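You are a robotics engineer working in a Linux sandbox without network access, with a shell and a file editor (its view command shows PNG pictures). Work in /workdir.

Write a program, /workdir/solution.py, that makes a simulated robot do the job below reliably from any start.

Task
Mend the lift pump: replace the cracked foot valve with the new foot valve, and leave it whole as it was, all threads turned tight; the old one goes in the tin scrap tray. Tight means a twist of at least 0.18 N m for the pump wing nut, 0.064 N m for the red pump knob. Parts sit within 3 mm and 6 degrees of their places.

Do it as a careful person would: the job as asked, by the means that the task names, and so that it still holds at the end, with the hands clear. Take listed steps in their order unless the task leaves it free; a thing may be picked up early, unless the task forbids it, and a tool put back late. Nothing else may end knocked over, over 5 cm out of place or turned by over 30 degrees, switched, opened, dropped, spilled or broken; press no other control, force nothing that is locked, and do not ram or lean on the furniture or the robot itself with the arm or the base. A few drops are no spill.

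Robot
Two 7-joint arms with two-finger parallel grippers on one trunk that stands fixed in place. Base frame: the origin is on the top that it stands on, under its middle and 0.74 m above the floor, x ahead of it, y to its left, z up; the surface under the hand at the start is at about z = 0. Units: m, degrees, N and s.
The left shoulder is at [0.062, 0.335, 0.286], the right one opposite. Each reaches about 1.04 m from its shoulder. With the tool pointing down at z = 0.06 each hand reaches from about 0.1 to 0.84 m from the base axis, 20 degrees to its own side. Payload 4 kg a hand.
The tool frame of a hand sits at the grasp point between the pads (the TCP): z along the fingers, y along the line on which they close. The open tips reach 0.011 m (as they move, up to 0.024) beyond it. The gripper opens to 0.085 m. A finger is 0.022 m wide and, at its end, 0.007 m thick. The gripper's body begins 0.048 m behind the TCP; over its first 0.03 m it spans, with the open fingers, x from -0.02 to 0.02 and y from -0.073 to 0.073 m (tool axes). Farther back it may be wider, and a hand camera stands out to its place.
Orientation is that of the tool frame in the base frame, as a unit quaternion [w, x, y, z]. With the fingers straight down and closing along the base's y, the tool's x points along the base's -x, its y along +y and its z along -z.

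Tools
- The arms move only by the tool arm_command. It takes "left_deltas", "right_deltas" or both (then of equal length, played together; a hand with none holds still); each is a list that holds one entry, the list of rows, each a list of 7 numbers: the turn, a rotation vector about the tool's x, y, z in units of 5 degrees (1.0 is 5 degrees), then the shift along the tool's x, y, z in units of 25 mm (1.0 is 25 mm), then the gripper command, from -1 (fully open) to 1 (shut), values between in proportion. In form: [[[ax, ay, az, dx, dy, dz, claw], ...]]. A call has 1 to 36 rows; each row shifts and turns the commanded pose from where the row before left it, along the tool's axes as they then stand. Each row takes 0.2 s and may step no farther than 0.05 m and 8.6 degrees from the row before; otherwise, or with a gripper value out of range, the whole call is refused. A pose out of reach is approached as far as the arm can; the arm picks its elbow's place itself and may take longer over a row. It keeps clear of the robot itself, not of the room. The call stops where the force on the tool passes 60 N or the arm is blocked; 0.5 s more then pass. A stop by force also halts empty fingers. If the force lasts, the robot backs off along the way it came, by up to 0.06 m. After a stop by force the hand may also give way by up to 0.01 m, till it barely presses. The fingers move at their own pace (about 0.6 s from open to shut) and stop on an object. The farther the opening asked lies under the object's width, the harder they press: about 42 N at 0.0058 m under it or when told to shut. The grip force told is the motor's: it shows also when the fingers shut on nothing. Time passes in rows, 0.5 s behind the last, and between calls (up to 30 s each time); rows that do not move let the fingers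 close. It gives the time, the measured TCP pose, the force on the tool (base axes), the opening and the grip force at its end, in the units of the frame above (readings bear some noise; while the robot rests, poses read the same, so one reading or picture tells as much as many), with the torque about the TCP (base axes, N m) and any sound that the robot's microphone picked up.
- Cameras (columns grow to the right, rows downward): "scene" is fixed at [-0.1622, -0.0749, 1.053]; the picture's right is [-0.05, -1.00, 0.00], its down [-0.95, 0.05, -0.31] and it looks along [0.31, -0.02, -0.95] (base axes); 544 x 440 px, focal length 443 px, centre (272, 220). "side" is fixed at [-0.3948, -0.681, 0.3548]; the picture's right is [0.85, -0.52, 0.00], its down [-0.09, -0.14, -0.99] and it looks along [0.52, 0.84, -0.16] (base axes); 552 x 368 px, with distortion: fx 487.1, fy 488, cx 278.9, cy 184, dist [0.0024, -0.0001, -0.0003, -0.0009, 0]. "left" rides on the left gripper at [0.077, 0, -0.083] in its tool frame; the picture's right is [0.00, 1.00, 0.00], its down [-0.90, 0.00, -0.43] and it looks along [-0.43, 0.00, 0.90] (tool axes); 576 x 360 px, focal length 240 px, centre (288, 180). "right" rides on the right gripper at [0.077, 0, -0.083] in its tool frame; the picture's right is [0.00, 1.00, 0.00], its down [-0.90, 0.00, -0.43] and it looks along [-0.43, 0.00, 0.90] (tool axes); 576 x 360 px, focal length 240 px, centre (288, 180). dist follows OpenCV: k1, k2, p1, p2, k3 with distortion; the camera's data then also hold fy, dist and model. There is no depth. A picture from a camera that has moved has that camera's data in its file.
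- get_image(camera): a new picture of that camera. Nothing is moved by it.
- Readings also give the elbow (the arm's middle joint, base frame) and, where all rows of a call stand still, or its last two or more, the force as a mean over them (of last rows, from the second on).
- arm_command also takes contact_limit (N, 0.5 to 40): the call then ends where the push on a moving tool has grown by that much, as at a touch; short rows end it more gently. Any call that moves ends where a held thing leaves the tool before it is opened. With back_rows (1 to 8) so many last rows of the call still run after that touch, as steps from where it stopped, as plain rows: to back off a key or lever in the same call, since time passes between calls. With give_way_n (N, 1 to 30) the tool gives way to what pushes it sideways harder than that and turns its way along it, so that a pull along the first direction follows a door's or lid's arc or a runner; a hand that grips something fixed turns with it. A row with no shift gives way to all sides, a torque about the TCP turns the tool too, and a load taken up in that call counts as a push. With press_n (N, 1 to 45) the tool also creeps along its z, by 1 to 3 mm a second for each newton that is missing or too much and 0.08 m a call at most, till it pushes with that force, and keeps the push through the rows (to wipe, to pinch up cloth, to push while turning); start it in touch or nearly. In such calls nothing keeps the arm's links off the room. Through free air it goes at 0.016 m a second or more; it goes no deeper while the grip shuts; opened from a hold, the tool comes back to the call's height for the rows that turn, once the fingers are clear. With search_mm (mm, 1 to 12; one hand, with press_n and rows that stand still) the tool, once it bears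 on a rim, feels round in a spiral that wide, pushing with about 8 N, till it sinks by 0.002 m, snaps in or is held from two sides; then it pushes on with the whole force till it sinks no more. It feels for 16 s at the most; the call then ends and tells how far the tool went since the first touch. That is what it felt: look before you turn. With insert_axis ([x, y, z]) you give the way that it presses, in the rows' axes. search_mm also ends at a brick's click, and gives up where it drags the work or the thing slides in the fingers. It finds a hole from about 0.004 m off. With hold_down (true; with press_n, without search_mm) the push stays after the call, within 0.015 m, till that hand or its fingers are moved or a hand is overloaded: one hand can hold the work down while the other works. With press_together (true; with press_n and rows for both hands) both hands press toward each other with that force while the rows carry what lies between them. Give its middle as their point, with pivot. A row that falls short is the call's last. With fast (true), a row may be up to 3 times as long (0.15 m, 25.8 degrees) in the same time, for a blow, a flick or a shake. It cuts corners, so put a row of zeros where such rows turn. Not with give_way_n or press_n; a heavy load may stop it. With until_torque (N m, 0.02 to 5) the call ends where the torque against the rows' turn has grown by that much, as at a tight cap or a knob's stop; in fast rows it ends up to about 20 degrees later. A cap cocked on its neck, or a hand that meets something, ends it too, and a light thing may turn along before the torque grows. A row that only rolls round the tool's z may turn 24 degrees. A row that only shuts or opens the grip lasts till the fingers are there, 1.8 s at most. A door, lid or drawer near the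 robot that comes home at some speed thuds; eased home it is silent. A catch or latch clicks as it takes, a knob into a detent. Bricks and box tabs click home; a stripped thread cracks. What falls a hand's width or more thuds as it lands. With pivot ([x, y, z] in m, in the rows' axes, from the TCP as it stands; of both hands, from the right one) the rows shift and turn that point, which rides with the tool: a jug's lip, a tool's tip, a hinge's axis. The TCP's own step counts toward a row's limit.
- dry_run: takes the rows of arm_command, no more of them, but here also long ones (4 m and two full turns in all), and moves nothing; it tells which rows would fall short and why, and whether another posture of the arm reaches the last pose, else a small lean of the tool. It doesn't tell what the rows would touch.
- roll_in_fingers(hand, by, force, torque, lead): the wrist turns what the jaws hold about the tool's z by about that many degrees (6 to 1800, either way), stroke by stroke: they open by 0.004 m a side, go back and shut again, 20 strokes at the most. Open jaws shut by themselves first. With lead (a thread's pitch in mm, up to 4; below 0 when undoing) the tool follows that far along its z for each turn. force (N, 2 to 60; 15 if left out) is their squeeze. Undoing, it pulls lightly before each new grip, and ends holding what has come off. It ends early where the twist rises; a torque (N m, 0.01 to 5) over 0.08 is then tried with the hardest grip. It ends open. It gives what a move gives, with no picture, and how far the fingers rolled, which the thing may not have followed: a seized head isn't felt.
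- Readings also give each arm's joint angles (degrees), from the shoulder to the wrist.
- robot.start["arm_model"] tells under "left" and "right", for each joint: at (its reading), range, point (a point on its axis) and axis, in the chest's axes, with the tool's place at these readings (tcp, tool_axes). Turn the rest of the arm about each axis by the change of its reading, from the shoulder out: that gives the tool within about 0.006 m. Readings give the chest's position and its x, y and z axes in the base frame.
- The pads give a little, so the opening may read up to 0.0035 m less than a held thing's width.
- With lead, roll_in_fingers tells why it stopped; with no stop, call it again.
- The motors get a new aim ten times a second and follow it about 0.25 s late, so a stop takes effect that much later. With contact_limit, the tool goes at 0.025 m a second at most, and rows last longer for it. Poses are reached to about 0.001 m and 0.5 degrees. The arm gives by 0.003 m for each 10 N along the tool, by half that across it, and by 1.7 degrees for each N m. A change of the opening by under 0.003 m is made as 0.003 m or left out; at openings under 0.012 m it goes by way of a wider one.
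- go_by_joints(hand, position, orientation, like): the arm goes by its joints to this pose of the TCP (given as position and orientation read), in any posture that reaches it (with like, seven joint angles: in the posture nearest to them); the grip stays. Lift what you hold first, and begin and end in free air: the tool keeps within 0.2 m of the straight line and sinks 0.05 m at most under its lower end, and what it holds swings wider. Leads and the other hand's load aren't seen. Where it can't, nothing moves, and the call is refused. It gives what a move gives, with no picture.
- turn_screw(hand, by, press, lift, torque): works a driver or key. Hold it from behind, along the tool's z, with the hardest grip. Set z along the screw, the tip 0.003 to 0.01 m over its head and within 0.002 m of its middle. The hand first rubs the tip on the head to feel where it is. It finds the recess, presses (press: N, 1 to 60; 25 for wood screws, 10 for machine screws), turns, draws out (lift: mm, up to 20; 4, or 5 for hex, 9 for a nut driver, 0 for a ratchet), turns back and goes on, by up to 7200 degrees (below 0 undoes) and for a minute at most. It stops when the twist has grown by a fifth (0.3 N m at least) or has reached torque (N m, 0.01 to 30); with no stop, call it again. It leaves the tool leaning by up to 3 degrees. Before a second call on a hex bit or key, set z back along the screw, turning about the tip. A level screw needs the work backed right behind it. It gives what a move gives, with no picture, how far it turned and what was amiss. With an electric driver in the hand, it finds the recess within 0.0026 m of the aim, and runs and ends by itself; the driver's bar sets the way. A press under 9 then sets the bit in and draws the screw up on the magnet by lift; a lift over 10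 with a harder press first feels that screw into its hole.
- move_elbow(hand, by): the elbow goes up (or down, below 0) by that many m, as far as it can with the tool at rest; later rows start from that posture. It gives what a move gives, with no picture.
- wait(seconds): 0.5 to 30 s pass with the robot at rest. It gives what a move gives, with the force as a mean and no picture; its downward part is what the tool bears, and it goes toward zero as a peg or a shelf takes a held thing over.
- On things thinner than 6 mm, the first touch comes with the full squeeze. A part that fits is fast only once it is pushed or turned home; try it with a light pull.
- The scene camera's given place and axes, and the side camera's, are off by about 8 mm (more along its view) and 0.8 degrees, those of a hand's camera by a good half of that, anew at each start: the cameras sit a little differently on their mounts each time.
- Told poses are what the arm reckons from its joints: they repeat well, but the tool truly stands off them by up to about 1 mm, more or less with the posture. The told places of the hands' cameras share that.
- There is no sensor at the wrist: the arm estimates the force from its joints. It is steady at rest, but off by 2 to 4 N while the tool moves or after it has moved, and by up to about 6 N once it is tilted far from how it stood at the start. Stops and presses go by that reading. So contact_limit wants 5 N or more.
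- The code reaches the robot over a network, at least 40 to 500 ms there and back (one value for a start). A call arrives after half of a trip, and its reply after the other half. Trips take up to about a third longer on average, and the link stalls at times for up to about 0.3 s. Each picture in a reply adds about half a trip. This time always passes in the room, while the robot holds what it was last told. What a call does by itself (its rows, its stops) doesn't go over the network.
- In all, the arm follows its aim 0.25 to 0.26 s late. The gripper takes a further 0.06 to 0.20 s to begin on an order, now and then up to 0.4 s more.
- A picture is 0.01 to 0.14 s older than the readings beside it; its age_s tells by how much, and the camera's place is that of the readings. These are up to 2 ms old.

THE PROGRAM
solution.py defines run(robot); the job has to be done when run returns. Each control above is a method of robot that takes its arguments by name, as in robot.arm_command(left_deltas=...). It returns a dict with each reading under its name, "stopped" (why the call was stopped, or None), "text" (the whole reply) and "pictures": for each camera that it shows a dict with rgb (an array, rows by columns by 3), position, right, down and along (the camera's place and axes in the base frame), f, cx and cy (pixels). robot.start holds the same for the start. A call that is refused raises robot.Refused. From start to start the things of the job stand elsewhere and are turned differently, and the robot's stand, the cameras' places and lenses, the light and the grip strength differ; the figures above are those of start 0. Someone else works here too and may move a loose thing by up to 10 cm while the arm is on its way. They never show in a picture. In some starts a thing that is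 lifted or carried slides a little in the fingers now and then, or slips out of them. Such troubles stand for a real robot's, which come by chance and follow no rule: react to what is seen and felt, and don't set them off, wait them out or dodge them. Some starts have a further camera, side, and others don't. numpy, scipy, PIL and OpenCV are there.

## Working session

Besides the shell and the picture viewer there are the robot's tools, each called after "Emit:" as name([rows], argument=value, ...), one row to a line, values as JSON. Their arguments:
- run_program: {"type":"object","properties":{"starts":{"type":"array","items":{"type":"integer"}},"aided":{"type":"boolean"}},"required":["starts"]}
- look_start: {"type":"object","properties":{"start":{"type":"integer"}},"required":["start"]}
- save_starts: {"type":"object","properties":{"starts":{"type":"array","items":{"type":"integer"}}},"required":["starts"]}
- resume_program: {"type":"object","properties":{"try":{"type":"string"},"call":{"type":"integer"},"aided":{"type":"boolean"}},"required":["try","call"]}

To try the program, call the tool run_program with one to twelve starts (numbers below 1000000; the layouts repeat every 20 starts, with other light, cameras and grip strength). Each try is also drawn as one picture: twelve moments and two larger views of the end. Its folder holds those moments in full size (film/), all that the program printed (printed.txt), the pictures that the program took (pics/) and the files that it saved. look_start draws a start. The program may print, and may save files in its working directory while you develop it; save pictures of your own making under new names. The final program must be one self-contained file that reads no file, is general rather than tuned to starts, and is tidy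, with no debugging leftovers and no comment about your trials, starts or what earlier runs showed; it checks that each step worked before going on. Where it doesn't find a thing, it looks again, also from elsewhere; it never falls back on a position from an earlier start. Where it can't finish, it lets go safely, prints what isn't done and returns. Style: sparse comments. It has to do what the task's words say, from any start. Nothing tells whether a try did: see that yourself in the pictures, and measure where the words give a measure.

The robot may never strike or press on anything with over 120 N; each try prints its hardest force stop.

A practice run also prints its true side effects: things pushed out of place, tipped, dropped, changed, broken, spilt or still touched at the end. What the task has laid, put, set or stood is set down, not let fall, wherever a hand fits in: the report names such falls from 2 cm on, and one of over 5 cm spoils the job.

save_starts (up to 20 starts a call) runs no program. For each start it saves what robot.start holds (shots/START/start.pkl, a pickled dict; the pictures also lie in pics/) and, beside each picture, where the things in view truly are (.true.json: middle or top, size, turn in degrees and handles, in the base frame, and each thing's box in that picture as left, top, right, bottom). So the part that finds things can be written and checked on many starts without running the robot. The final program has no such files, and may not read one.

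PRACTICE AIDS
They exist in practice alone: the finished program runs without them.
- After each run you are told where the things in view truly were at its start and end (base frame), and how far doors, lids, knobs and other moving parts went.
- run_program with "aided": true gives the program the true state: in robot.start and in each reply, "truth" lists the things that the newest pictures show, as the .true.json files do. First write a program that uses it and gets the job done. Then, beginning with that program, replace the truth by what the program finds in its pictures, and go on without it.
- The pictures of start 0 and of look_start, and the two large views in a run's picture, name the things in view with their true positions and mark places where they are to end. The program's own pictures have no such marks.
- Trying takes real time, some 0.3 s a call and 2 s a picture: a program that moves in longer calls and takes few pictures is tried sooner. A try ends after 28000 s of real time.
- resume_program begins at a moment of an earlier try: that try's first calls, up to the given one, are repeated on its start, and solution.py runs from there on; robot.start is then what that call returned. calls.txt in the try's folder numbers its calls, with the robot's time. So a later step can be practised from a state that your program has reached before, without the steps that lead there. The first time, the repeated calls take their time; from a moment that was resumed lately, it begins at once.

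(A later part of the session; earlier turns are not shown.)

```bash
cd /workdir && cat src/c_eyes.py src/d_room.py
```

```text
HEAD = box(0.062, 0.1, 0.86, 0.93, x=-0.14)
HAND = np.vstack([box(0.04, 0.12, 0, TIP), box(0.14, 0.16, -0.2, -0.05, x=0.04)])


def ramp(x, low, high):
    return np.clip((x - low) / (high - low), 0, 1)


def fingers(gap):
    """The gripper's outline in the tool frame."""
    tip = TIP - 0.013 * (gap / OPEN) ** 2.5
    shapes = [box(0.05, 0.15, -0.075, -0.055)]
    for s in (1, -1):
        shapes += [box(0.022, 0.008, tip - 0.038, tip, y=s * (gap / 2 + 0.004)),
                   np.vstack([box(0.016, 0.004, tip - 0.004, tip - 0.004, y=s * (gap / 2 + 0.008)), box(0.016, 0.016, tip - 0.045, tip - 0.03, y=s * (gap / 2 + 0.009))]),
                   np.vstack([box(0.039, 0.024, tip - 0.05, tip - 0.036, y=s * (gap / 2 + 0.01)), box(0.039, 0.06, -0.06, -0.06, y=s * 0.04)])]
    return shapes


class View:
    """A picture, split into how green, red, brassy and black each pixel is beside the lit table.

    Black counts only in patches that are darker than what is around them. Glare may be brass or not.
    """

    def __init__(self, picture, mount, cover):
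        rgb = picture['rgb']
        lens = np.array([[picture['f'], 0, picture['cx']], [0, picture.get('fy', picture['f']), picture['cy']], [0, 0, 1]], float)
        if picture.get('dist') is not None:
            rgb = cv2.undistort(rgb, lens, np.array(picture['dist'], float))
        self.focal, self.middle, self.size = lens.diagonal()[:2], lens[:2, 2], np.array(rgb.shape[1::-1])
        self.told = np.array(picture['position'], float), np.array([picture[k] for k in ('right', 'down', 'along')], float).T
        self.mount, self.cover = mount, cover
        rgb = cv2.GaussianBlur(rgb.astype(np.float32), (0, 0), 0.6)
        log, faded = np.log(rgb + 12), 1 + 0.6 * ramp(rgb[..., 1], 150, 230)
        red, yellow, self.light = (log[..., 0] - log[..., 1]) * faded, (log[..., 1] - log[..., 2]) * faded, log[..., 1]
        table = (rgb[..., 1] > 70) & (rgb.max(2) < 245) & (np.abs(red - 0.07) < 0.17) & (np.abs(yellow - 0.24) < 0.24)
        if table.any():
            red, yellow, self.light = (c - np.percentile(c[table], q) for c, q in ((red, 50), (yellow, 50), (self.light, 90)))
        strong, brassy = np.hypot(red, yellow), ramp(np.degrees(np.arctan2(yellow, red)), 28, 42)
        green = ramp(-red, 0.16, 0.36)
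        black = ramp(np.clip(-2.5 * yellow, 0, 0.3) - self.light, 0.95, 1.2) * ramp(-red - yellow, -0.02, 0.08) * (1 - ramp(strong, 0.35, 0.5))
        black *= ramp(cv2.morphologyEx(self.light, cv2.MORPH_BLACKHAT, self.square(0.045)), 0.25, 0.45)
        brass = ramp(strong, 0.1, 0.4) * ramp(yellow, 0.08, 0.25) * brassy * (1 - green)
        self.colours = np.dstack([green, ramp(red, 0.12, 0.4) * (1 - brassy), brass, black]).astype(np.float32)
        white = np.clip(cv2.erode(rgb[..., 1], np.ones((3, 3))).max(), 190, 245)
        self.glare = (cv2.dilate(ramp(rgb[..., 1], white - 25, white - 8), np.ones((3, 3))) * (1 - self.colours[..., BRASS])).astype(np.float32)

    def square(self, side):
        """A patch of pixels that is about this wide on the table."""
        return np.ones((int(self.focal[0] * side / max(self.told[0][2] - 0.03, 0.1)) | 1,) * 2, np.uint8)

    def frame(self, mount=None):
        mount = self.mount if mount is None else mount
        eye, axes = self.told
        return eye + axes @ mount[:3], axes @ turn(mount[3:])

    def project(self, points, frame=None):
        eye, axes = frame or self.frame()
        q = (points - eye) @ axes
        return self.middle + self.focal * q[..., :2] / np.maximum(q[..., 2:], 0.005)

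    def ground(self, pixel, z):
        eye, axes = self.frame()
        ray = axes @ np.append((pixel - self.middle) / self.focal, 1)
        return eye + ray * (z - eye[2]) / min(ray[2], -0.05)


class Window:
    """A piece of a view in which shapes are drawn and compared with the picture."""
    FINE = 3
    INK = [tuple(255 * row) for row in np.eye(5)[:, :4]]

    def __init__(self, view, points, margin, pixels, others, hidden):
        px = view.project(points)
        margin = 4 + margin * np.ptp(px, axis=0).max()
        self.view, self.low = view, np.clip(np.floor(px.min(0) - margin), 0, view.size - 4).astype(int)
        self.high = np.clip(np.ceil(px.max(0) + margin), self.low + 4, view.size).astype(int)
        span = self.high - self.low
        self.size = np.maximum(np.round(span * min(1, pixels / span.max())), 2).astype(int)
        self.scale = self.size / span
        self.seen, glare = (cv2.resize(layer[self.low[1]:self.high[1], self.low[0]:self.high[0]], tuple(self.size), interpolation=cv2.INTER_AREA)
                            for layer in (view.colours, view.glare))
        self.others = []
        covered = self.draw([(points, GREEN) for points in view.cover + hidden])[..., GREEN]
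        self.weight = np.dstack([1 - cv2.dilate(covered, np.ones((3, 3)))] * 4)
        self.weight[..., BRASS] *= 1 - glare
        self.others = [shape for shape in others if self.shows(shape[0])]
        self.bare = self.draw([])

    def shows(self, points):
        px = self.view.project(points)
        return (px.max(0) > self.low).all() and (px.min(0) < self.high).all()

    def draw(self, shapes, mount=None):
        frame = self.view.frame(mount)
        canvas = np.zeros((*self.size[::-1] * self.FINE, 4), np.uint8)
        for points, colour in sorted(self.others + shapes, key=lambda shape: shape[0][:, 2].max()):
            px = (self.view.project(points, frame) - self.low) * self.scale * self.FINE - 0.5
            cv2.fillConvexPoly(canvas, cv2.convexHull(np.round(np.clip(px, -3e4, 3e4) * 8).astype(np.int32)), self.INK[colour], cv2.LINE_8, 3)
        return cv2.resize(canvas, tuple(self.size), interpolation=cv2.INTER_AREA).astype(np.float32) / 255

    @staticmethod
    def channels(shapes):
        """The shapes' own colours, and the one that they show by hiding it: brass mirrors the green, black does not."""
        own = sorted({colour for _, colour in shapes} - {PLAIN})
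        return own, [GREEN] * (BLACK in own)

    def miss(self, shapes, mount=None):
        return ((self.draw(shapes, mount) - self.seen) * self.weight)[..., sum(self.channels(shapes), [])]

    def match(self, shapes):
        """How much of the unexplained colour here the shapes explain: 1 at best, below 0 if they are not there."""
        bare, drawn, (own, hidden) = self.bare, self.draw(shapes), self.channels(shapes)
        before, after, change = ((((a - b) * self.weight) ** 2).sum((0, 1)) for a, b in ((bare, self.seen), (drawn, self.seen), (drawn, bare)))
        area = max(cv2.contourArea(cv2.convexHull((self.view.project(points) * self.scale).astype(np.float32))) for points, colour in shapes if colour != PLAIN)
        return float((before - after)[own + hidden].sum() / (max(before[own].sum(), change[own].sum() / 2, area / 4, 1) + change[hidden].sum()))


# Ways in which a fit may move a thing: each row is a likely shift and turn.
LEVEL = np.diag([0.01, 0.01, 0, 0, 0, 20])
FREE = np.diag([0.01, 0.01, 0.01, 15, 15, 20])
MOUNT = np.array([0.005, 0.005, 0.012, 0.6, 0.6, 0.6])


class Eyes:
    def __init__(self, robot, room, arms):
        self.robot, self.room, self.arms = robot, room, arms
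        self.mounts = {camera: np.zeros(6) for camera in ('scene', 'left', 'right')}

    def look(self, arm=None):
        camera = arm.side if arm else 'scene'
        cover = [arm.p + points @ arm.R.T for points in fingers(arm.gap)] if arm else [HEAD] + [a.p + HAND @ a.R.T for a in self.arms]
        return View(self.robot.get_image(camera=camera)['pictures'][camera], self.mounts[camera], cover)

    def window(self, view, thing, points, margin, pixels):
        others = [other for other in self.room.known() if not thing or other.name != thing.name]
        hidden = [points for other in others if isinstance(other, Leaflet) and not (thing and thing.held) for points in other.bulk()]
        return Window(view, points, margin, pixels, [shape for other in others for shape in other.placed()], hidden)

    def whole(self, view, thing=None):
        eye, axes = view.frame()
        return self.window(view, thing, eye + np.array([(-2, -2, 1), (2, 2, 1)]) @ axes.T, 0, 1000)

    def match(self, thing, views):
        points = thing.p + thing.points @ thing.R.T
        return float(np.mean([self.window(view, thing, points, 0.12, 120).match(thing.placed()) for view in views]))

    def best(self, things, views):
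        """The best match among these guesses, and that guess."""
        return max([(self.match(thing, views) - thing.handicap, k, thing) for k, thing in enumerate(things)], default=(0, 0, None))[::2]

    def fit(self, thing, views, moves=LEVEL, pivot=None, calibrate=False, stages=(36, 80, 200)):
        """A copy of the thing, moved until its drawing covers what is seen. Calibrating also corrects the camera's mount."""
        moves, mount = moves[np.abs(moves).any(1)], views[0].mount
        pivot = thing.p + thing.R @ centre_of(thing.points) if pivot is None else pivot
        radius = np.linalg.norm(thing.p + thing.points @ thing.R.T - pivot, axis=1).max()
        distance, n = np.linalg.norm(pivot - views[0].told[0]), len(moves)
        sizes = np.linalg.norm(moves[:, :3], axis=1) + np.radians(np.linalg.norm(moves[:, 3:], axis=1)) * radius
        x = np.zeros(n)
        if calibrate:
            x, sizes = np.append(x, mount / MOUNT), np.concatenate([sizes, MOUNT[:3], np.radians(MOUNT[3:]) * distance])

        def moved(x):
            shift, spin = x[:n] @ moves[:, :3], turn(x[:n] @ moves[:, 3:])
            return pivot + shift + spin @ (thing.p - pivot), spin @ thing.R

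        def misses(x):
            shapes = thing.placed(moved(x))
            return np.concatenate([cv2.GaussianBlur(w.miss(shapes, x[n:] * MOUNT if calibrate else None), (0, 0), 1.2).ravel() for w in windows])

        for pixels in stages:
            p, R = moved(x)
            windows = [self.window(view, thing, p + thing.points @ R.T, 0.05 + 8 / pixels, pixels) for view in views]
            prior = windows[0].scale.min()
            steps = 0.7 * distance / (views[0].focal[0] * prior) / sizes
            for _ in range(6):
                J = np.array([(misses(x + d) - misses(x - d)) / (2 * d.sum()) for d in np.diag(steps)], float)
                dx = np.linalg.solve(J @ J.T + prior * np.eye(len(x)), -J @ misses(x) - prior * x)
                before, x = x, min([x + dx * k for k in (0, 0.5, 1, 2)], key=lambda t: (misses(t) ** 2).sum() + prior * t @ t)
                if calibrate:
                    mount[:] = x[n:] * MOUNT
                if np.abs((x - before) / steps).max() < 0.2:
                    break
        return thing.posed(*moved(x))

    def blobs(self, view, thing, allowed):
        """The middles of the patches in the thing's colour that nothing known explains."""
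        (points, colour), (eye, axes), whole = thing.shapes[0], view.frame(), self.whole(view, thing)
        spare = whole.seen[..., colour] * whole.weight[..., 0] * (1 - cv2.dilate(whole.bare[..., colour], np.ones((5, 5))))
        mask = cv2.morphologyEx((spare > 0.4).astype(np.uint8), cv2.MORPH_CLOSE, np.ones((3, 3)))
        if colour == BLACK:
            mask = cv2.morphologyEx(mask, cv2.MORPH_OPEN, view.square(0.009))
        _, _, stats, middles = cv2.connectedComponentsWithStats(mask)
        found = []
        for area, pixel in zip(stats[1:, cv2.CC_STAT_AREA], middles[1:] + 0.5):
            spot = view.ground(pixel, centre_of(points)[2])
            share = area / np.prod(np.sort(np.ptp(points, axis=0))[1:] * view.focal / ((spot - eye) @ axes[:, 2]))
            if 0.1 < share < 8 and self.room.holds(spot) and allowed(spot):
                found.append((abs(np.log(share)), len(found), pixel))
        return [pixel for _, _, pixel in sorted(found)[:6]]

    def search(self, thing, views, allowed=lambda spot: True):
        """The best match for the thing, standing or lying anywhere in the first view, and a copy of it in that pose."""
        view, guesses = views[0], []
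        for pixel in self.blobs(view, thing, allowed):
            for way in thing.ways():
                mark = centre_of(way.shapes[0][0])
                height, reach = (way.R @ mark)[2] - (way.points @ way.R[2]).min(), np.linalg.norm(way.points - mark, axis=1).max()
                for floor in self.room.floors(lambda z: view.ground(pixel, z + height)):
                    spot = view.ground(pixel, floor + height)
                    windows = [self.window(v, thing, spot + tube(reach, (0, 0, 0)), 0, 5 * thing.turns) for v in views]
                    turns = [spun(yaw) @ way.R for yaw in np.arange(thing.turns) * 360 / thing.turns]
                    ranked = [(sum(w.match(way.placed((spot - R @ mark, R))) for w in windows), len(guesses), k, way.posed(spot - R @ mark, R))
                              for k, R in enumerate(turns)]
                    guesses += sorted(ranked)[-2:]
        fitted = [self.fit(guess[-1], views, 2 * LEVEL, stages=(36, 80)) for guess in sorted(guesses)[-7:]]
        return self.best([guess for guess in fitted if guess.lowest > self.room.surface(guess.mark) - 0.005], views)

    def leaning(self, thing, views):
        """Fits for a thing that may lean on something: from the three likeliest ways of turning it about its mark."""
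        spot, way = thing.mark, thing.ways()[0]
        mark = centre_of(way.shapes[0][0])
        windows = [self.window(view, thing, spot + tube(np.linalg.norm(way.points - mark, axis=1).max(), (0, 0, 0)), 0, 60) for view in views]

        def score(R):
            return sum(window.match(way.placed((spot - R @ mark, R))) for window in windows)

        axes = [spun(yaw) @ turn([lean, 0, 0]) for lean in (22, 45, 68, 140) for yaw in range(0, 360, 30)]
        turns = sorted([max((R @ spun(roll) for roll in range(0, 360, 72)), key=score) for R in axes], key=score)
        return [self.fit(way.posed(spot - R @ mark, R), views, FREE) for R in turns[-3:]]

    def tray(self, view, near, reach):
        """The best match for the tray's four dark walls within reach of a place, and its pose."""
        cell = 0.003
        n = int((reach + 0.08) / cell)
        grid = np.dstack([*np.mgrid[-n:n + 1, -n:n + 1] * cell, np.full((2 * n + 1,) * 2, 0.012)])
        whole = self.whole(view)
        clear = whole.weight[..., 0] * (1 - view.colours[..., :BLACK].max(2))
        light, best = np.dstack([view.light * clear, clear]), (0, None)

        def cells(length):
            return int(round(length / cell))

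        for yaw in range(0, 180, 10):
            spots = at(near, 0) + grid @ spun(yaw).T
            flat = cv2.remap(light, (view.project(spots) - 0.5).astype(np.float32), None, cv2.INTER_LINEAR)
            sides = []
            for axis, half in ((0, 0.0465), (1, 0.0415)):
                total, share = cv2.blur(flat, (cells(0.08) | 1, 1)[::1 - 2 * axis]).transpose(2, 0, 1)
                line = np.where(share > 0.4, total / np.maximum(share, 0.01), np.nan)
                near_by = [np.roll(line, cells(d), axis) for d in (-0.003, 0, 0.003)]
                wall = (np.min(near_by, 0) + np.mean(near_by, 0)) / 2
                for s in (1, -1):
                    outside, dark, inside = (np.roll(layer, s * cells(d), axis) for layer, d in ((line, half + 0.022), (wall, half), (line, half - 0.018)))
                    sides.append(np.nan_to_num(np.minimum(outside - dark, 2 * (inside - dark) + 0.15)))
            sides = np.sort(np.minimum(sides, 1), 0)
            score = (sides[0] + 2 * sides[1] + sides[2] / 2) / 3.5 * (np.hypot(grid[..., 0], grid[..., 1]) < reach) * self.room.holds(spots)
            k = np.unravel_index(np.argmax(score), score.shape)
            if score[k] > best[0]:
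                best = float(score[k]), (at(spots[k], 0), spun(yaw))
        return best


FAN = np.array([heading(a) for a in range(0, 360, 15)])
BODY = [turned((0.05, 0), (0.05, 0.07)), box(0.18, 0.06, 0, 0.12, x=-0.02), box(0.14, 0.04, 0, 1.0, x=-0.07),
        *[turned((0.065, 0), (0.065, 0.75), x=0.06, y=y) for y in (0.33, -0.33)]]
WALL = box(2.0, 0.5, 0, 1.0, y=0.76)


def hand_balls(width):
    balls = [(0, 0, -0.11, 0.04), (0, 0, -0.17, 0.048), (0, 0, -0.24, 0.048), (0, 0, -0.31, 0.062),
             (-0.037, 0, -0.096, 0.018), (0.05, 0, -0.1, 0.022), (0.085, 0, -0.09, 0.025)]
    for s in (1, -1):
        balls += [(0, s * (width / 2 + 0.004), 0.013, 0.011), (0, s * (width / 2 + 0.008), -0.008, 0.013),
                  (0, s * (width / 3 + 0.026), -0.035, 0.02), (0, s * 0.05, -0.065, 0.022),
                  (0, s * 0.017, -0.07, 0.024), (0.07, s * 0.025, -0.18, 0.03)]
    return np.array(balls)


class Blocks:
    """Shapes as upright prisms, each given by its top and by how far it extends in the fan's directions."""

    def __init__(self, shapes):
        self.extent = np.array([(points @ FAN.T).max(0) for points in shapes])
        self.top = np.array([points[:, 2].max() for points in shapes])

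    def beside(self, points):
        return ((points @ FAN.T)[:, None] - self.extent).max(2)

    def gaps(self, p, R, widths, load=None):
        """Level and upright gaps between each piece of the hand or its load and each block, and the lowest point."""
        forearm = (*(R[2] * 0.12 - UP * WRIST), 0.09)
        balls = np.vstack([forearm] + [hand_balls(width) for width in widths])
        centres, carried = p + balls[:, :3] @ R.T, load.bulk_in(p, R) if load else []
        near = np.vstack([centres @ FAN.T - balls[:, 3:]] + [(points @ FAN.T).min(0) for points in carried])
        bottoms = np.append(centres[:, 2] - balls[:, 3], [points[:, 2].min() for points in carried])
        return (near[:, None] - self.extent).max(2), bottoms[:, None] - self.top, bottoms.min()

    def clearance(self, p, R, width):
        level, above, _ = self.gaps(p, R, [width])
        return np.maximum(level, above).min()

    def rise(self, p, R, widths, load=None):
        """How far the tool has to rise from this pose to pass safely over what is under it."""
        level, above, lowest = self.gaps(p, R, widths, load)
        return max(0, 0.02 - above[(level < 0.015) & (self.top < 0.5)].min(initial=1), 0.03 - lowest)


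class Room:
    def __init__(self, stand, things):
        self.stand, self.things = stand, [stand, *things]

    def known(self, without=()):
        return [thing for thing in self.things if thing.seen and thing not in without]

    def stack(self, part):
        """The part, and the parts that it is in or on."""
        return [thing for thing in self.things if isinstance(thing, Part) and apart(thing.p, part.p) < 0.01]

    @property
    def fixtures(self):
        """The robot's own stand, and the wall behind the pump."""
        return BODY + [self.stand.p + WALL @ self.stand.R.T] * self.stand.seen

    def blocks(self, without=()):
        return Blocks(self.fixtures + [points for thing in self.known(without) if not thing.held for points in thing.bulk()])

    def holds(self, points, margin=0.0):
        """Whether the points lie on the work table, which is narrowest on the side of the spout."""
        if not self.stand.seen:
            return np.hypot(points[..., 0], points[..., 1]) < 0.9
        q = (points - self.stand.p) @ self.stand.R
        off_body = Blocks(BODY).beside(points.reshape(-1, 3)).min(1).reshape(q.shape[:-1]) > 0
        return (q[..., 1] > margin - 0.35) & (np.abs(q[..., :2]).max(-1) < 0.58 - margin) & off_body

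    def surface(self, spot):
        """The height of the table, plate or tray floor at this place."""
        blocks = self.blocks([thing for thing in self.things if isinstance(thing, Part)])
        return blocks.top[(blocks.beside(spot[None])[0] < -0.005) & (blocks.top < SEAT_Z + 0.001)].max(initial=0)

    def floors(self, spot_at):
        """The heights that a thing may rest on, given where it would be at each height."""
        blocks = self.blocks([thing for thing in self.things if isinstance(thing, Valve)])
        tops = [top for k, top in enumerate(blocks.top) if k >= len(self.fixtures) and blocks.beside(spot_at(top)[None])[0, k] < 0]
        return [z for z in (0.0, *sorted(tops)[-2:]) if z > self.surface(spot_at(z)) - 0.001]

    def route(self, arm, goal, goal_R, width):
        """Stops round the shoulder from the arm's aim to the goal, no higher than what is on the way demands."""
        ends = []
        for p, R in ((arm.aim, arm.aim_R), (goal, goal_R)):
            az = bearing(p - arm.shoulder)
            ends.append(np.array([apart(p, arm.shoulder), az, az + arm.sign * (arm.roll(p, R) - 180), p[2], *yaw_lean(R @ DOWN)[1]]))
        a, b = ends
        swept = np.hypot(b[0] - a[0], np.radians(b[1] - a[1]) * max(a[0], b[0]))
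        n = max(1, int(np.ceil(max(swept / 0.035, np.hypot(b[2] - a[2], np.linalg.norm(b[4:] - a[4:])) / 7.8))))
        blocks, widths, poses, need = self.blocks(), [arm.gap] if arm.load else np.linspace(arm.gap, width, 3), [], []
        for t in np.linspace(0, 1, n + 1):
            r, az, yaw, z, *lean = a + (b - a) * t
            R = turn(lean) @ upright(yaw)
            p = at(arm.shoulder + r * heading(az), z)
            poses.append((p, R))
            need.append(z + blocks.rise(arm.within_reach(p, R), R, widths, arm.load))
        heights = np.minimum(np.maximum.accumulate(need), np.maximum.accumulate(need[::-1])[::-1])
        padded = np.pad(heights, 1, mode='edge')
        heights = np.maximum(heights, np.maximum(padded[:-2], padded[2:]) - 0.015)
        stops = [(arm.within_reach(at(p, z), R), R, width) for (p, R), z in zip(poses, heights)]
        if heights[0] > a[3] + 0.01:
            stops.insert(0, (*stops[0][:2], arm.width))
        if heights[-1] > b[3] + 0.002:
            stops += [stops[-1], (arm.within_reach(goal, goal_R), goal_R, width)]
        return stops

    def free_spots(self, part, arms):
        """Places near the pump where the part can stand with room for these arms' hands around it, each with a cost, the best first."""
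        grid = np.dstack([*np.mgrid[-0.42:0.421:0.015, -0.42:0.421:0.015], np.zeros((57, 57))]).reshape(-1, 3) + self.stand.p
        grid, blocks = grid[self.holds(grid, 0.13)], self.blocks([part])
        room = np.select([np.arange(len(blocks.top)) < len(self.fixtures), blocks.top > 0.06], [0.14, 0.08], 0.06) + 0.04 * part.tall
        cost = np.linalg.norm(grid - self.stand.p, axis=1) + 10 * np.maximum(room - blocks.beside(grid), 0).max(1) + 10 * np.maximum(0.05 - grid[:, 0], 0)
        for arm in arms:
            cost += 20 * np.maximum(np.abs(np.hypot(*(grid - arm.shoulder)[:, :2].T) - 0.455) - 0.155, 0)
        return [(grid[k], 30 * cost[k]) for k in np.argsort(cost, kind='stable')]
```

```bash
cd /workdir && sed -n 1,340p src/e_job.py
```

```text
CLEAR, SURE, LIKELY, FAINT = 0.7, 0.5, 0.28, 0.17
LOOKOUT = 0.32
# The shut fingertips go round a nut at this radius, so many degrees behind the wing that they push.
ORBIT, BEHIND = 0.0235, 38
# N on a wing. The last push bears 11 to 19 mm from the stud, which makes 0.28 to 0.5 N m.
SNUG, PUSH = 6, 26


class Handler:
    """Finds, picks up, carries and sets down the loose parts."""

    def __init__(self, robot, stand, things):
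        self.robot, self.stand, self.room = robot, stand, Room(stand, things)
        self.arms = [Arm(robot, 'right'), Arm(robot, 'left')]
        self.eyes, self.worker, self.active, self.barred = Eyes(robot, self.room, self.arms), None, None, []

    def travel(self, arm, p, R, width=None):
        width = arm.width if width is None else width
        why = arm.follow(self.room.route(arm, p, R, width), rehearse=True)
        if why == SHORT:
            high = 0.36 + (arm.load.tips if arm.load else 0)
            arm.go(arm.within_reach(at(arm.aim, high), arm.aim_R))
            arm.swing(arm.within_reach(at(p, high), R), R)
            why = arm.follow(self.room.route(arm, p, R, width), rehearse=True)
        if why:
            self.barred.append((p, R))
            raise Retry('the way was blocked: ' + why)
        arm.settle()

    def approach(self, arm, p, R, width):
        if apart(self.use(arm).aim, p) > 0.04 or np.linalg.norm(turn_of(arm.aim_R.T @ R)) > 60:
            self.travel(arm, p, R, width)
        else:
            arm.go(p, R, width)

    def withdraw(self, arm):
        if not arm.folded:
            self.travel(arm, *arm.ready)

    def use(self, arm):
        """Clears the table of the other arm, and has this one's camera calibrated."""
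        other = self.arms[arm is self.arms[0]]
        if not other.folded:
            self.withdraw(other)
            other.fold()
        if arm.folded:
            arm.unfold()
        self.active = arm
        if self.stand.seen and not arm.calibrated:
            arm.calibrated = True
            self.eyes.fit(self.stand, self.circle(arm, self.stand), LEVEL / 5, calibrate=True)
        return arm

    def views_from(self, arm, places, rolls):
        """Views from these places, or from as far above them as is safe; those that the arm can't get to are left out."""
        for p, roll in zip(places, rolls):
            self.use(arm)
            R, blocks = upright(bearing(p - arm.shoulder) + 180 + roll), self.room.blocks()
            p = arm.within_reach(p, R)
            p = p + UP * blocks.rise(p, R, [OPEN])
            if blocks.clearance(p, R, OPEN) > 0.01 and not arm.follow(self.room.route(arm, p, R, OPEN), rehearse=True):
                arm.settle()
                yield self.eyes.look(arm)

    @staticmethod
    def rolls(arm, roll):
        return (roll, 0, -roll) if arm.sign * arm.joints[6] > 0 else (-roll, 0, roll)

    def circle(self, arm, pump):
        """Three views of the pump from different sides, places and heights."""
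        top = max([(pump.points[:, 2]).max()] + [points[:, 2].max() for thing in self.room.known() for points in thing.bulk() if apart(thing.p, pump.p) < 0.1])
        places = [at(pump.p + pump.R[:, 0] * along, top + above) for along, above in ((0.05, 0.09), (0, 0.05), (-0.05, 0.09))]
        views = list(self.views_from(arm, places, self.rolls(arm, 100)))
        if len(views) < 3:
            views += self.views_from(arm, places[::-1], self.rolls(arm, 60))
        if len(views) < 2:
            raise Retry('the hand does not get over the pump')
        return views

    def nearest_arm(self, p):
        return min(self.arms, key=lambda arm: max(abs(apart(p, arm.shoulder) - 0.46), 0.17) + 0.01 * (arm is not self.active))

    def lookouts(self, near):
        """Views to search in: from above that place, from the scene camera, and from places all round."""
        centre = self.stand.p if self.stand.seen else np.array([0.3, 0, 0])
        ring = sorted([centre + 0.25 * heading(a) for a in range(0, 360, 60)], key=lambda p: apart(p, near))
        for place in [near] + [p for p in ring if p[0] > 0.05 and self.room.holds(p, 0.1)]:
            arm = self.nearest_arm(place)
            yield from self.views_from(arm, [at(place, LOOKOUT)] * 3, self.rolls(arm, 120) if place is near else (90, -90))
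            if place is near:
                self.withdraw(self.active)
                yield self.eyes.look()

    def hunt(self, part):
        """Looks for a part that is not where it was. One that lies against another matches less well, and is settled for last."""
        part.seen, studied = False, []
        for view in self.lookouts(part.p):
            score, guess = self.eyes.search(part, [view], lambda spot: all(apart(spot, p) > 0.025 for *_, p in studied))
            score, guess = max((score, guess), self.eyes.best([part.at_home(self.stand)], [view]), key=lambda found: found[0])
            if score > LIKELY:
                score, found = self.study(part, guess)
                if score > (LIKELY if apart(found.p, part.p) < 0.004 else part.sure):
                    break
                studied.append((score, found, guess.mark))
        else:
            score, found, _ = max(studied, key=lambda found: found[0], default=(0, None, None))
            if score < 0.8 * part.sure:
                raise Failed('the %s is nowhere to be seen' % part.name)
        part.pose, part.shapes, part.seen = found.pose, found.shapes, True

    def study(self, part, guess):
        """Makes out from close by how the part stands or lies; returns the match and a copy of it in that pose."""
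        middle, size = guess.p + guess.R @ centre_of(guess.points), np.linalg.norm(np.ptp(guess.points, axis=0))
        arm = self.nearest_arm(middle)
        views, inward = [], heading(bearing(self.stand.p - middle))
        for offset, roll in (((0, 0, 0.07), 110), ((0.07, 0, 0.1), 70), (0.09 * inward + 0.1 * UP, 110)):
            if len(views) < 2:
                views += self.views_from(arm, [middle + offset + UP * 0.6 * size] * 3, self.rolls(arm, roll))
        if len(views) < 2:
            return 0, guess
        near = [self.eyes.search(part, views[k:] + views[:k], lambda spot: apart(spot, middle) < 0.04 + size / 2 + middle[2])[1] for k in (0, 1)]
        score, found = self.eyes.best([self.eyes.fit(g, views) for g in (guess, *near) if g], views)
        free, floor = self.eyes.fit(found, views, FREE), self.room.surface(middle)
        for guesses, margin in (([free], 0.06 * found.stands), (self.eyes.leaning(free, views), 0.06)):
            askew_score, askew = self.eyes.best([g for g in guesses if g.lowest > floor - 0.004 - 0.004 * part.tall], views)
            if askew and askew_score > score + margin:
                score, found = askew_score, askew
        if abs(found.lowest - floor) < 0.004:
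            found.p = found.p + UP * (floor - found.lowest)
        return score, found

    def examine(self, arm, part):
        """Checks from close above that the part is about where it is thought to be, and corrects its pose."""
        views = [self.eyes.look(arm)]
        guesses = [part.posed(part.p, spun(yaw) @ part.R) for yaw in ((0, 30, 60, 90, -30, -60) if isinstance(part, Nut) and part.stands else (0,))]
        moves = LEVEL * (1, 1, 1, 1, 1, not (isinstance(part, Valve) and part.stands))
        score, found = self.eyes.best([self.eyes.fit(guess, views, moves) for guess in guesses[:1]], views)
        if score < CLEAR and len(guesses) > 1:
            score, found = self.eyes.best([self.eyes.fit(guess, views, moves) for guess in guesses], views)
        part.seen = score > (LIKELY if apart(found.p, part.p) < 0.004 else CLEAR)
        if part.seen:
            part.pose = found.pose
        return part.seen

    def confirm(self, arm, part):
        if not (part.seen and self.examine(arm, part)):
            self.hunt(part)

    def best(self, arms, poses, width, without=(), liked=None, brush=0.005):
        """The most comfortable of these tool poses, with the arm for it."""
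        blocks, ranked = self.room.blocks(without), []
        for arm in arms:
            for p, R, cost in poses:
                if arm.reaches(p, R) and arm.reaches(p + UP * 0.05, R):
                    free, roll = blocks.clearance(p, R, width), arm.roll(p, R)
                    if free > -brush:
                        cost += (tilt(R @ DOWN) / 4 + 100 * max(0.035 - free, 0) + 3000 * max(0.003 - free, 0) + max(abs(roll) - 90, 0) / 20
                                 + abs(roll - arm.joints[6]) / 300 + max(-25 - arm.inward(p, R), 0) + 5 * (arm is not (liked or self.worker)))
                        ranked.append((cost + 40 * likeness(p, R, self.barred, 0.08), len(ranked), arm, p, R))
        if not ranked:
            raise Failed('no hand gets there')
        return min(ranked)[2:]

    def take(self, part, liked=None):
        """Finds the part, grips it and lifts it clear; returns the arm that holds it."""
        for _ in range(5):
            before, unmoved = part.p, False
            if not part.seen:
                self.hunt(part)
                unmoved = np.linalg.norm(part.p - before) < 0.008
            arm, p, R = self.best(self.arms, part.grasps(), part.opening, self.room.stack(part), liked, brush=0.015)
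            self.travel(self.use(arm), self.above(part, p, R), R, part.opening)
            before, before_R = part.pose
            part.seen = self.examine(arm, part) or unmoved
            spin = part.R @ before_R.T
            if part.seen and apart(part.p, before) < 0.006 and np.linalg.norm(turn_of(spin)) < 8:
                self.grip(arm, part, part.p + spin @ (p - before), spin @ R)
                if not self.pull(arm, 0.008):
                    self.release(arm, part.lowest)
                    part.stuck(self.stand)
                    raise Retry('the %s is stuck' % part.name)
                self.lift(arm)
                if part.tall and not part.stood:
                    self.check_grip(arm)
                return arm
        part.seen = False
        raise Retry('the %s is never where it seemed' % part.name)

    def above(self, part, p, R):
        """Where the guarded descent to a grip begins: for a fallen or hemmed-in part, above all that the hand might brush."""
        roomy = part.stands and self.room.blocks(self.room.stack(part)).clearance(p + UP * part.hover, R, part.opening) > 0.005
        return p + UP * max(part.hover, 0 if roomy else self.room.blocks().rise(p, R, [part.opening]))

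    def grip(self, arm, part, p, R):
        self.approach(arm, self.above(part, p, R), R, part.opening)
        touched = arm.go(p, contact_limit=8) and arm.p[2] > p[2] + 0.003
        if not touched:
            arm.go(width=0)
        square = part.stands and abs(arm.gap - part.width) < 0.004
        if touched or not (square if part.stands and part.tall else 0.008 < arm.gap < np.ptp(part.points @ part.R.T @ R[:, 1]) + 0.004):
            part.seen, part.missed = False, (*part.missed, (p, R, part.stands))
            raise Retry('the fingers missed the ' + part.name)
        part.missed = ()
        part.held, part.stood, arm.load = (R.T @ (part.p - at(p, arm.p[2])), R.T @ part.R), square, part

    def pull(self, arm, by):
        """Whether the held part comes up under a light pull."""
        z = arm.p[2]
        arm.go(at(arm.aim, z + by))
        if arm.p[2] > z + by / 2:
            return True
        arm.go(at(arm.aim, z))
        return False

    def lift(self, arm):
        if isinstance(arm.load, Plunger) and arm.load.stands:
            arm.load.slide(Plunger.HANGING)
        why = arm.go(arm.aim + UP * max(self.room.blocks().rise(arm.aim, arm.aim_R, [arm.gap], arm.load), 0.025), step=0.02)
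        if why:
            raise Retry('the %s did not come up: %s' % (arm.load.name, why))
        arm.settle()

    def check_grip(self, arm):
        """Corrects how the part sits in the fingers. Its depth along the line of sight can't be told, and is kept."""
        part, view = arm.load, self.eyes.look(arm)
        pads = arm.p + arm.R[:, 2] * (TIP - 0.007)
        across = np.cross(arm.R[:, 1], pads - view.frame()[0])
        moves = np.array([[*across * 0.002 / np.linalg.norm(across), 0, 0, 0], [0, 0, 0, *arm.R[:, 1] * part.play[0]], [0, 0, 0, *part.R[:, 2] * part.play[1]]])
        score, found = self.eyes.best([self.eyes.fit(part, [view], moves, pads)], [view])
        if score < CLEAR and part.tall:
            swung = self.eyes.best([part.swung(pads, arm.R[:, 1] * by) for by in range(-96, 97, 8)], [view])[1]
            score, found = self.eyes.best([found, self.eyes.fit(swung, [view], moves, pads)], [view])
        if score > SURE:
            part.pose, part.shapes, part.held = found.pose, found.shapes, (arm.R.T @ (found.p - arm.p), arm.R.T @ found.R)
        return view

    def carry(self, arm, poses, above, without=()):
        """Carries the held part to above the handiest of these poses (each with a cost), and returns that pose."""
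        part = arm.load
        _, p, R = self.best([arm], [(*part.tool_for(p, R), cost) for p, R, cost in poses], part.opening, without)
        self.travel(arm, p + UP * above, R)
        return part.pose_in(p, R)

    def lower(self, arm, p, R, start, limit=6):
        """Brings the held part down to this pose until it touches; returns how far it stays above it."""
        tool, tool_R = arm.load.tool_for(p, R)
        arm.go(tool + UP * start, tool_R, step=0.02)
        arm.go(tool - UP * 0.005, contact_limit=limit)
        return arm.p[2] - tool[2]

    def release(self, arm, floor):
        """Lets go of a part that bears on that height, and rises clear of it. A leaning hand backs out from under the spout."""
        part, arm.load = arm.load, None
        part.pose, part.held, part.seen = (at(part.p, floor), spun(part.yaw)), None, part.stood and tilt(part.R) < 15
        arm.go(width=max(part.opening, min(arm.gap + 0.018, OPEN)))
        arm.go(arm.aim + part.hover * (-arm.R[:, 2] if isinstance(part, Barrel) and tilt(arm.R @ DOWN) > 40 else UP))
        arm.settle()

    def resting(self, part, spot, R):
        return spot - at(R[:, 2] * part.height / 2, (part.points @ R[2]).min()), R

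    def park(self, arm, taker=None):
        """Stands the held part on a free piece of the table for the next grip, or lays it there if this grip can't right it."""
        part, taker = arm.load, taker or self.worker
        spots, needed = self.room.free_spots(part, [arm, taker]), part.lean_needed(arm.R)
        spot, by_foot = spots[0][0], part.tall and (arm.p - part.p) @ part.R[:, 2] < 0.024
        awkward = by_foot or needed > STEEPEST + part.sway and apart(part.middle, spot) > 0.04
        lean = np.clip(wrap(needed - 90, 180), -35, 35) if awkward and tilt(part.R) < 140 else np.clip(needed, -35, STEEPEST)
        if lean > 35:
            return self.stand_up(arm, lean, spots[:1400:7])
        easy = [yaw for yaw in range(0, 360, 15) if abs(taker.roll(spot, upright(yaw))) < 125]
        ways = [part.posed(*self.resting(part, spot, upright(yaw, lean) @ part.held[1])) for yaw in range(0, 360, 15)]
        p, R = self.carry(arm, [(*way.pose, 0 if any(map(way.handy, easy)) else 5) for way in ways], 0.03)
        self.check_grip(arm)
        self.lower(arm, p, R, 0.028)
        self.release(arm, 0)
        self.confirm(arm, part)

    def stand_up(self, arm, lean, spots):
        """Sets down a part that was gripped lying, with the hand leaning to one side until it is almost level."""
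        part, tools = arm.load, [upright(yaw, lean) for yaw in range(0, 360, 15)]
        poses = [(*part.tool_for(*self.resting(part, spot, R @ part.held[1])), cost / 4 + arm.strain(spot, R))
                 for (spot, cost), R in product(spots, tools) if arm.leans_aside(spot, R)]
        _, tool, tool_R = self.best([arm], poses, part.opening)
        over, plumb = at(tool, part.height + 0.07), upright(yaw_lean(tool_R @ DOWN)[0])
        over += UP * self.room.blocks().rise(over, plumb, [part.opening], part)
        self.travel(arm, over, plumb)
        try:
            self.travel(arm, tool + UP * 0.05, tool_R)
            if isinstance(part, Plunger):
                part.slide(Plunger.HANGING)
            p, R = part.pose_in(tool, tool_R)
            self.check_grip(arm)
            self.lower(arm, p, R, 0.025)
            self.release(arm, 0)
        finally:
            arm.go(at(arm.aim, over[2]))
            arm.go(over, plumb)
        self.hunt(part)

    def fetch(self, part):
        """Has the working arm hold the part straight, by way of the table if it can't at once."""
        for _ in range(10):
            arm = self.take(part)
            if arm is self.worker and part.stood and part.handy(arm.yaw) and tilt(arm.aim_R @ DOWN) < 5.5:
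                return arm
            self.park(arm)
        raise Failed('the %s cannot be gripped straight' % part.name)

    def recover(self):
        """After a mishap: sets down what is held, or lets go, and lets things come to rest."""
        arm = self.active
        if arm and arm.load:
            self.lift(arm)
            self.park(arm)
        elif arm:
            arm.go(width=min(arm.gap + 0.012, OPEN))
            arm.go(arm.aim + UP * self.room.blocks().rise(arm.aim, arm.aim_R, [arm.gap]))
            arm.note(self.robot.wait(seconds=1.5))


class Job(Handler):
    def __init__(self, robot):
        self.tray, self.leaflet, self.plunger, self.barrel = Tray(), Leaflet(), Plunger(), Barrel()
        self.nuts = [Nut('first wing nut', STUD), Nut('second wing nut', -STUD)]
        self.old, self.new = Valve('cracked valve', BLACK), Valve('new valve', BRASS)
        super().__init__(robot, Stand(), [self.tray, self.leaflet, self.plunger, self.barrel, *self.nuts, self.old, self.new])

    def home(self, part):
        return part.at_home(self.stand).p

    def first_sight(self, views, search, least):
        for view in views:
            score, found = search(view)
            if score > least:
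                return found
        return None
```

```bash
cd /workdir && sed -n 341,662p src/e_job.py
```

```text
    def survey(self):
        for arm in self.arms:
            self.withdraw(arm)
        self.stand.pose, self.stand.seen = (np.zeros(3), np.eye(3)), False
        fitted = [self.plunger, self.barrel, *self.nuts]
        pump = Thing('pump', [shape for part in fitted for shape in part.at_home(self.stand).placed()] + self.stand.shapes)
        scene = self.eyes.look()
        rough = (self.first_sight([scene], lambda view: self.eyes.search(pump, [view]), SURE)
                 or self.first_sight(self.lookouts(np.array([0.3, 0, 0])), lambda view: self.eyes.search(pump, [view]), SURE))
        if not rough:
            raise Failed('the pump is nowhere to be seen')
        self.worker = min(self.arms, key=lambda arm: abs(apart(rough.p, arm.shoulder) - 0.45) - 0.03 * arm.sign)
        views = self.circle(self.use(self.worker), rough)
        pump = self.eyes.fit(rough, views, 3 * LEVEL, calibrate=True)
        pump = self.eyes.best([pump, pump.posed(pump.p, pump.R @ spun(180))], views)[1]
        score, pump = self.eyes.best([self.eyes.fit(pump, views, calibrate=True, stages=(120, 260))], views)
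        if score < 0.65:
            raise Retry('the pump is not clearly seen')
        self.eyes.fit(pump, [scene], 0 * LEVEL, calibrate=True)
        self.stand.pose, self.stand.seen, self.worker.calibrated = pump.pose, True, True
        for part in (*fitted, self.old):
            home = part.at_home(self.stand)
            part.pose, part.shapes, part.seen = home.pose, home.shapes, True
        for part in (self.barrel, self.plunger):
            part.grips = {yaw: cost + 6 * (abs(self.worker.roll(pump.p, upright(pump.yaw + yaw))) > 145) for yaw, cost in type(part).grips.items()}
        for nut in self.nuts:
            nut.R = self.eyes.best([nut.posed(nut.p, nut.R @ spun(yaw)) for yaw in range(-90, 90, 10)], views)[1].R
        for thing in (self.leaflet, self.new):
            standing = thing.posed(*thing.pose)
            standing.rests = [(0, 0)]
            found = self.first_sight([scene, *views], lambda view: self.eyes.search(standing, [view]), LIKELY)
            thing.pose, thing.seen = (found or self.stand).pose, bool(found)
        if not self.new.seen:
            self.hunt(self.new)
        self.find_tray([scene, *views])

    def find_tray(self, views=()):
        near, self.tray.seen = self.tray.p if self.tray.seen else self.stand.p, False
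        for view in chain(views, self.lookouts(near)):
            score, rough = self.eyes.tray(view, self.stand.p, 0.45)
            if score > FAINT:
                inward = heading(bearing(self.stand.p - rough[0]))
                places = [at(rough[0] + inward * by, 0.18) for by in (0, 0, 0.05, 0.05, 0.05, 0.1)]
                close = islice(self.views_from(self.active, places, (0, 70, -70, 110, 0, -110)), 2)
                pose = self.first_sight(close, lambda view: self.eyes.tray(view, rough[0], 0.04), LIKELY)
                if pose:
                    self.tray.pose, self.tray.seen = pose, True
                    return
        raise Failed('the scrap tray is nowhere to be seen')

    def facing(self, nut):
        """The handier of the two tool headings along the line of the studs."""
        return min((self.stand.yaw, self.stand.yaw + 180), key=lambda yaw: abs(self.worker.roll(self.home(nut), upright(yaw))))

    def look_at(self, nut):
        """Makes sure that the nut is on its stud, and sees how its wings stand."""
        arm = self.worker
        arm.go(nut.p + UP * (nut.tips + TIP + 0.03), upright(self.facing(nut) - 45), nut.opening)
        arm.settle()
        self.confirm(arm, nut)
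        if apart(nut.p, self.home(nut)) > 0.004 or nut.p[2] < COVER_Z - 0.01:
            nut.undone = None
            raise Retry('the %s is not on its stud' % nut.name)
        nut.pose = at((nut.p + self.home(nut)) / 2, COVER_Z + PITCH * nut.undone / 360), spun(nut.yaw)

    def reach_in(self, nut, p, R):
        arm = self.worker
        self.approach(arm, at(p, 0.215), R, 0.0)
        arm.go(p + UP * 0.016)
        if arm.go(p, contact_limit=8) and arm.p[2] > p[2] + 0.003:
            arm.go(at(p, 0.21))
            self.look_at(nut)
            raise Retry('the fingers landed on a wing')

    def finger(self, nut, sense):
        """Sets the shut fingertips down between the wings. Returns their stop for each further turn of the nut."""
        stud, wings, undone = self.home(nut), nut.yaw + 180, nut.undone
        R = turn(12 * heading(bearing(stud - self.stand.p) + 90)) @ upright(self.facing(nut))

        def stop(by):
            tips = stud + ORBIT * heading(wings + by - BEHIND * sense) + UP * (0.009 + PITCH * np.clip(undone + by, 0, THREAD) / 360)
            return tips - TIP * R[:, 2], R, 0.0

        self.reach_in(nut, stop((BEHIND - 90) * sense)[0], R)
        return stop

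    def turned_by(self, nut, by):
        nut.undone = np.clip(nut.undone + by, 0, THREAD)
        nut.pose = self.home(nut) + UP * PITCH * nut.undone / 360, spun(nut.yaw + by)

    def unscrew(self, nut):
        """Spins the nut almost off with the fingertips; the last part turn is made with its hub in the grip."""
        arm, yaw = self.use(self.worker), self.facing(nut)
        for _ in range(14):
            by = max(THREAD - 20 - nut.undone, 200)
            by -= (nut.yaw + by - yaw + 45) % 180
            stop = self.finger(nut, 1)
            run = np.linspace(BEHIND - 90, by, int(by / 22) + 4)[1:]
            arm.follow([stop(a) for a in run])
            self.turned_by(nut, max(run[arm.rows_done - 1], 0))
            arm.go(arm.aim + UP * 0.025)
            self.look_at(nut)
            wings = wrap(nut.yaw - yaw, 180)
            if -56 < wings < 0:
                self.grip(arm, nut, nut.p + UP * (nut.tips + TIP), upright(yaw + wings))
                arm.go(R=upright(yaw + 42))
                if self.pull(arm, 0.004):
                    nut.undone = None
                    self.lift(arm)
                    return arm
                self.release(arm, nut.p[2])
        raise Failed('the %s does not come off' % nut.name)

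    def take_off(self, part):
        self.park(self.unscrew(part) if getattr(part, 'undone', None) is not None else self.take(part))

    def scrap(self):
        old, tray = self.old, self.tray
        tools = [upright(yaw, lean) for yaw in range(0, 360, 15) for lean in (0, 10, -10, 20, -20)]
        if not old.seen:
            self.hunt(old)
        if not tray.seen or tray.holds(old):
            self.find_tray()
        if tray.holds(old):
            return
        carrier = self.best(self.arms, [(at(tray.p, 0.012) - TIP * R[:, 2], R, 0) for R in tools], old.opening, [tray])[0]
        arm = self.take(old, carrier)
        if arm is not carrier:
            self.park(arm, carrier)
            arm = self.take(old, carrier)
        for _ in range(3):
            p, R = self.carry(arm, [(*self.resting(old, at(tray.p, TRAY_FLOOR), R @ old.held[1]), 0) for R in tools], 0.1, [tray])
            score, pose = self.eyes.tray(self.check_grip(arm), tray.p, 0.13)
            if score < LIKELY:
                break
            tray.pose = pose
            if apart(tray.p, p) < 0.02:
                if self.lower(arm, at(tray.p, p[2]), R, 0.04) < 0.009:
                    self.release(arm, TRAY_FLOOR)
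                    views = [self.eyes.look(arm)]
                    old.seen = self.eyes.best([self.eyes.fit(old, views)], views)[0] > LIKELY
                    if old.seen:
                        return
                break
        tray.seen = False
        raise Retry('the cracked valve is not in the tray')

    def insert(self, arm, p, R, start, slack=0.0015):
        """Lowers the held part into its place, and feels for that if it catches on a rim."""
        if self.lower(arm, p, R, start) < slack:
            return True
        for search in [{}] * arm.load.tall + [{'search_mm': 4}]:
            felt = arm.follow([(arm.aim, arm.aim_R, arm.width)] * 3, press_n=8, **search) or ''
            if 'it sank' in felt or arm.load.p[2] < p[2] + slack:
                return True
        return False

    def seat(self, part):
        """Puts the new valve or the barrel on the pump's plate."""
        arm, home = self.fetch(part), self.home(part)
        if part is self.new:
            turns, above = [spun(self.stand.yaw + yaw - arm.yaw + part.yaw) for yaw in range(45, 360, 90)], 0.014
        else:
            turns, above = [self.stand.R], 0.032
        p, R = self.carry(arm, [(home, R, 0) for R in turns], above + 0.012, [self.new])
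        self.check_grip(arm)
        if not self.insert(arm, p, R, above) or part.p[2] > SEAT_Z + 0.007:
            part.stood = False
            raise Retry('the %s does not go home' % part.name)
        self.release(arm, SEAT_Z)
        self.confirm(arm, part)
        part.seen = np.linalg.norm(part.p - home) < 0.003 and part.stands
        if not part.seen or part is self.barrel and abs(wrap(part.yaw - self.stand.yaw)) > 3.5:
            raise Retry('the %s is not in its place' % part.name)

    def cover_is_down(self, arm):
        p, views = at(self.stand.p, self.plunger.p[2]), [self.eyes.look(arm)]
        states = [self.plunger.posed(p, self.stand.R).slide(COVER_Z + high - p[2], slant) for high, slant in ((0, 0), (0.018, 0), (0.009, 9), (0.009, -9))]
        score, found = self.eyes.best(states, views)
        return score > SURE and found is states[0]

    def press_cover(self, nut):
        """Presses on the cover on both sides of this nut's stud, where it may be cocked; returns whether it lies home there."""
        arm, p = self.use(self.worker), self.home(nut) + UP * TIP
        self.travel(arm, p + UP * 0.03, upright(self.facing(nut)), 0.02)
        for limit in (10, 20, 35):
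            arm.go(p - UP * 0.006, contact_limit=limit)
            down = arm.p[2] < p[2] + 0.002
            if down:
                break
        arm.go(p + UP * 0.03)
        return down

    def close(self):
        """Leads the piston into the barrel and the cover over the studs."""
        plunger, home = self.plunger, self.home(self.plunger)
        arm = self.fetch(plunger)
        _, R = self.carry(arm, [(home, self.stand.R, 0), (home, self.stand.R @ spun(180), 30)], 0.088, [self.barrel, self.new])
        self.check_grip(arm)
        for nudge in (0, 0, 1.2, -1.2, 2.4, -2.4):
            if not self.insert(arm, at(home, 0.085), R @ spun(nudge), max(plunger.p[2] - 0.095, 0.03), 0.003) or plunger.p[2] > 0.115:
                break
            if plunger.p[2] > 0.088:
                self.lower(arm, at(home, 0.085), R @ spun(nudge), plunger.p[2] - 0.085, 10)
            if self.cover_is_down(arm):
                if self.lower(arm, home, plunger.R, 0.014, 10) > 0.008:
                    break
                plunger.slide(Plunger.FITTED)
                self.release(arm, PISTON_Z)
                self.confirm(arm, plunger)
                square = apart(plunger.p, home) < 0.003 and abs(wrap(plunger.yaw - self.stand.yaw, 180)) < 3
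                if square and all(self.press_cover(nut) for nut in self.nuts):
                    return
                break
            arm.go(arm.aim + UP * (0.116 - plunger.p[2]), step=0.02)
            self.check_grip(arm)
        raise Retry('the cover does not go home')

    def start_thread(self, nut):
        """Sets the nut on its stud and turns it on as far as the hand can without brushing the knob."""
        arm, yaw, p = self.fetch(nut), self.facing(nut) + 28, self.home(nut) + UP * PITCH * THREAD / 360
        self.travel(arm, *nut.tool_for(p + UP * 0.024, spun(yaw - arm.yaw + nut.yaw)))
        for _ in range(2):
            self.check_grip(arm)
            R = spun(yaw - arm.yaw + nut.yaw)
            if self.insert(arm, p, R, 0.01, 0.001):
                tool, tool_R = nut.tool_for(nut.p - UP * 0.0005, spun(-70) @ nut.R)
                arm.go(arm.aim + tool - arm.p, tool_R)
                if not self.pull(arm, 0.004):
                    nut.undone = THREAD - 70
                    self.release(arm, p[2])
                    return self.look_at(nut)
            arm.go(arm.aim + UP * 0.02)
            arm.go(R=nut.tool_for(p, R)[1])
        raise Retry('the %s does not take the thread' % nut.name)

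    def spin_down(self, nut):
        """Spins the nut down with the fingertips; returns whether it came to bear."""
        arm, seat, stop = self.worker, -nut.undone, self.finger(nut, -1)
        by, push = 90 - BEHIND, 0
        while push < SNUG and by > seat - 400:
            run = np.arange(by, seat + 100, -22.5)[1:]
            if len(run):
                arm.follow([stop(a) for a in run], contact_limit=14)
                by = run[arm.rows_done - 1]
            else:
                by -= 20
                arm.follow([stop(by)] * 2, lag=0.035)
            push = heading(nut.yaw + by - 90) @ arm.force
        arm.follow([stop(by + 20), stop(by + 45), (stop(by + 45)[0] + UP * 0.025, arm.aim_R, 0.0)])
        self.turned_by(nut, by + 10)
        self.look_at(nut)
        return push >= SNUG

    def push_wing(self, nut):
        """Pushes square on the outer half of a wing; returns whether it bore the whole push without turning away."""
        arm, facing, outward = self.worker, self.facing(nut), bearing(self.home(nut) - self.stand.p)
        wing = outward - 30 + wrap(nut.yaw - 18 - outward + 30, 180)
        ahead, R = heading(wing - 90), upright(facing + wrap(wing - facing, 90))
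        start = self.home(nut) + 0.022 * heading(wing) - 0.025 * ahead + UP * (0.009 + TIP)
        self.reach_in(nut, start, R)
        push = way = 0
        while push < PUSH and way < 0.021 and ahead @ (arm.aim - start) < 0.05:
            if arm.follow([(arm.aim + ahead * np.clip((PUSH + 3 - push) / 3000, 0.0015, 0.005), R, 0.0)] * 2, lag=0.035):
                break
            push, way = -ahead @ arm.force, ahead @ (arm.p - start)
        back = arm.p - 0.003 * ahead
        arm.follow([(back, R, 0.0), (back, R, 0.0), (back + UP * 0.025, R, 0.0)], step=0.02)
        self.turned_by(nut, -18)
        self.look_at(nut)
        return push >= PUSH and way < 0.021

    def fasten(self, nut):
        if nut.undone is None:
            self.start_thread(nut)
        self.use(self.worker)
        for _ in range(4):
            if not self.spin_down(nut):
                break
            if self.push_wing(nut):
                if nut.undone < 200:
                    return
                break
        self.take_off(nut)
        raise Retry('the %s did not come tight on the cover' % nut.name)

    def attempt(self, step, *args):
            try:
                if tried:
                    self.recover()
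                return step(*args)
            except (Retry, self.robot.Refused) as why:
                print('Trying again:', why)
        raise Failed('it went wrong too often')

    def give_up(self):
        for step, *args in [(self.recover,)] * 2 + [(self.withdraw, arm) for arm in self.arms]:
            try:
                step(*args)
            except (Failed, self.robot.Refused) as why:
                print('While letting go:', why)

    def run(self):
        steps = [('find the pump, the new valve and the tray', self.survey),
                 *[('take off the ' + part.name, self.take_off, part) for part in (*self.nuts, self.plunger, self.barrel)],
                 ('put the cracked valve in the tray', self.scrap),
                 *[('put in the ' + part.name, self.seat, part) for part in (self.new, self.barrel)],
                 ('put on the plunger and cover', self.close),
                 *[('tighten the ' + nut.name, self.fasten, nut) for nut in self.nuts],
                 ('take the hand away', lambda: self.withdraw(self.active))]
        for k, (_, *step) in enumerate(steps):
            try:
                self.attempt(*step)
            except Failed as why:
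                print('Stopped, as %s. Not done: %s.' % (why, '; '.join(name for name, *_ in steps[k:])))
                return self.give_up()
        print('The pump is mended.')


def run(robot):
    Job(robot).run()
```

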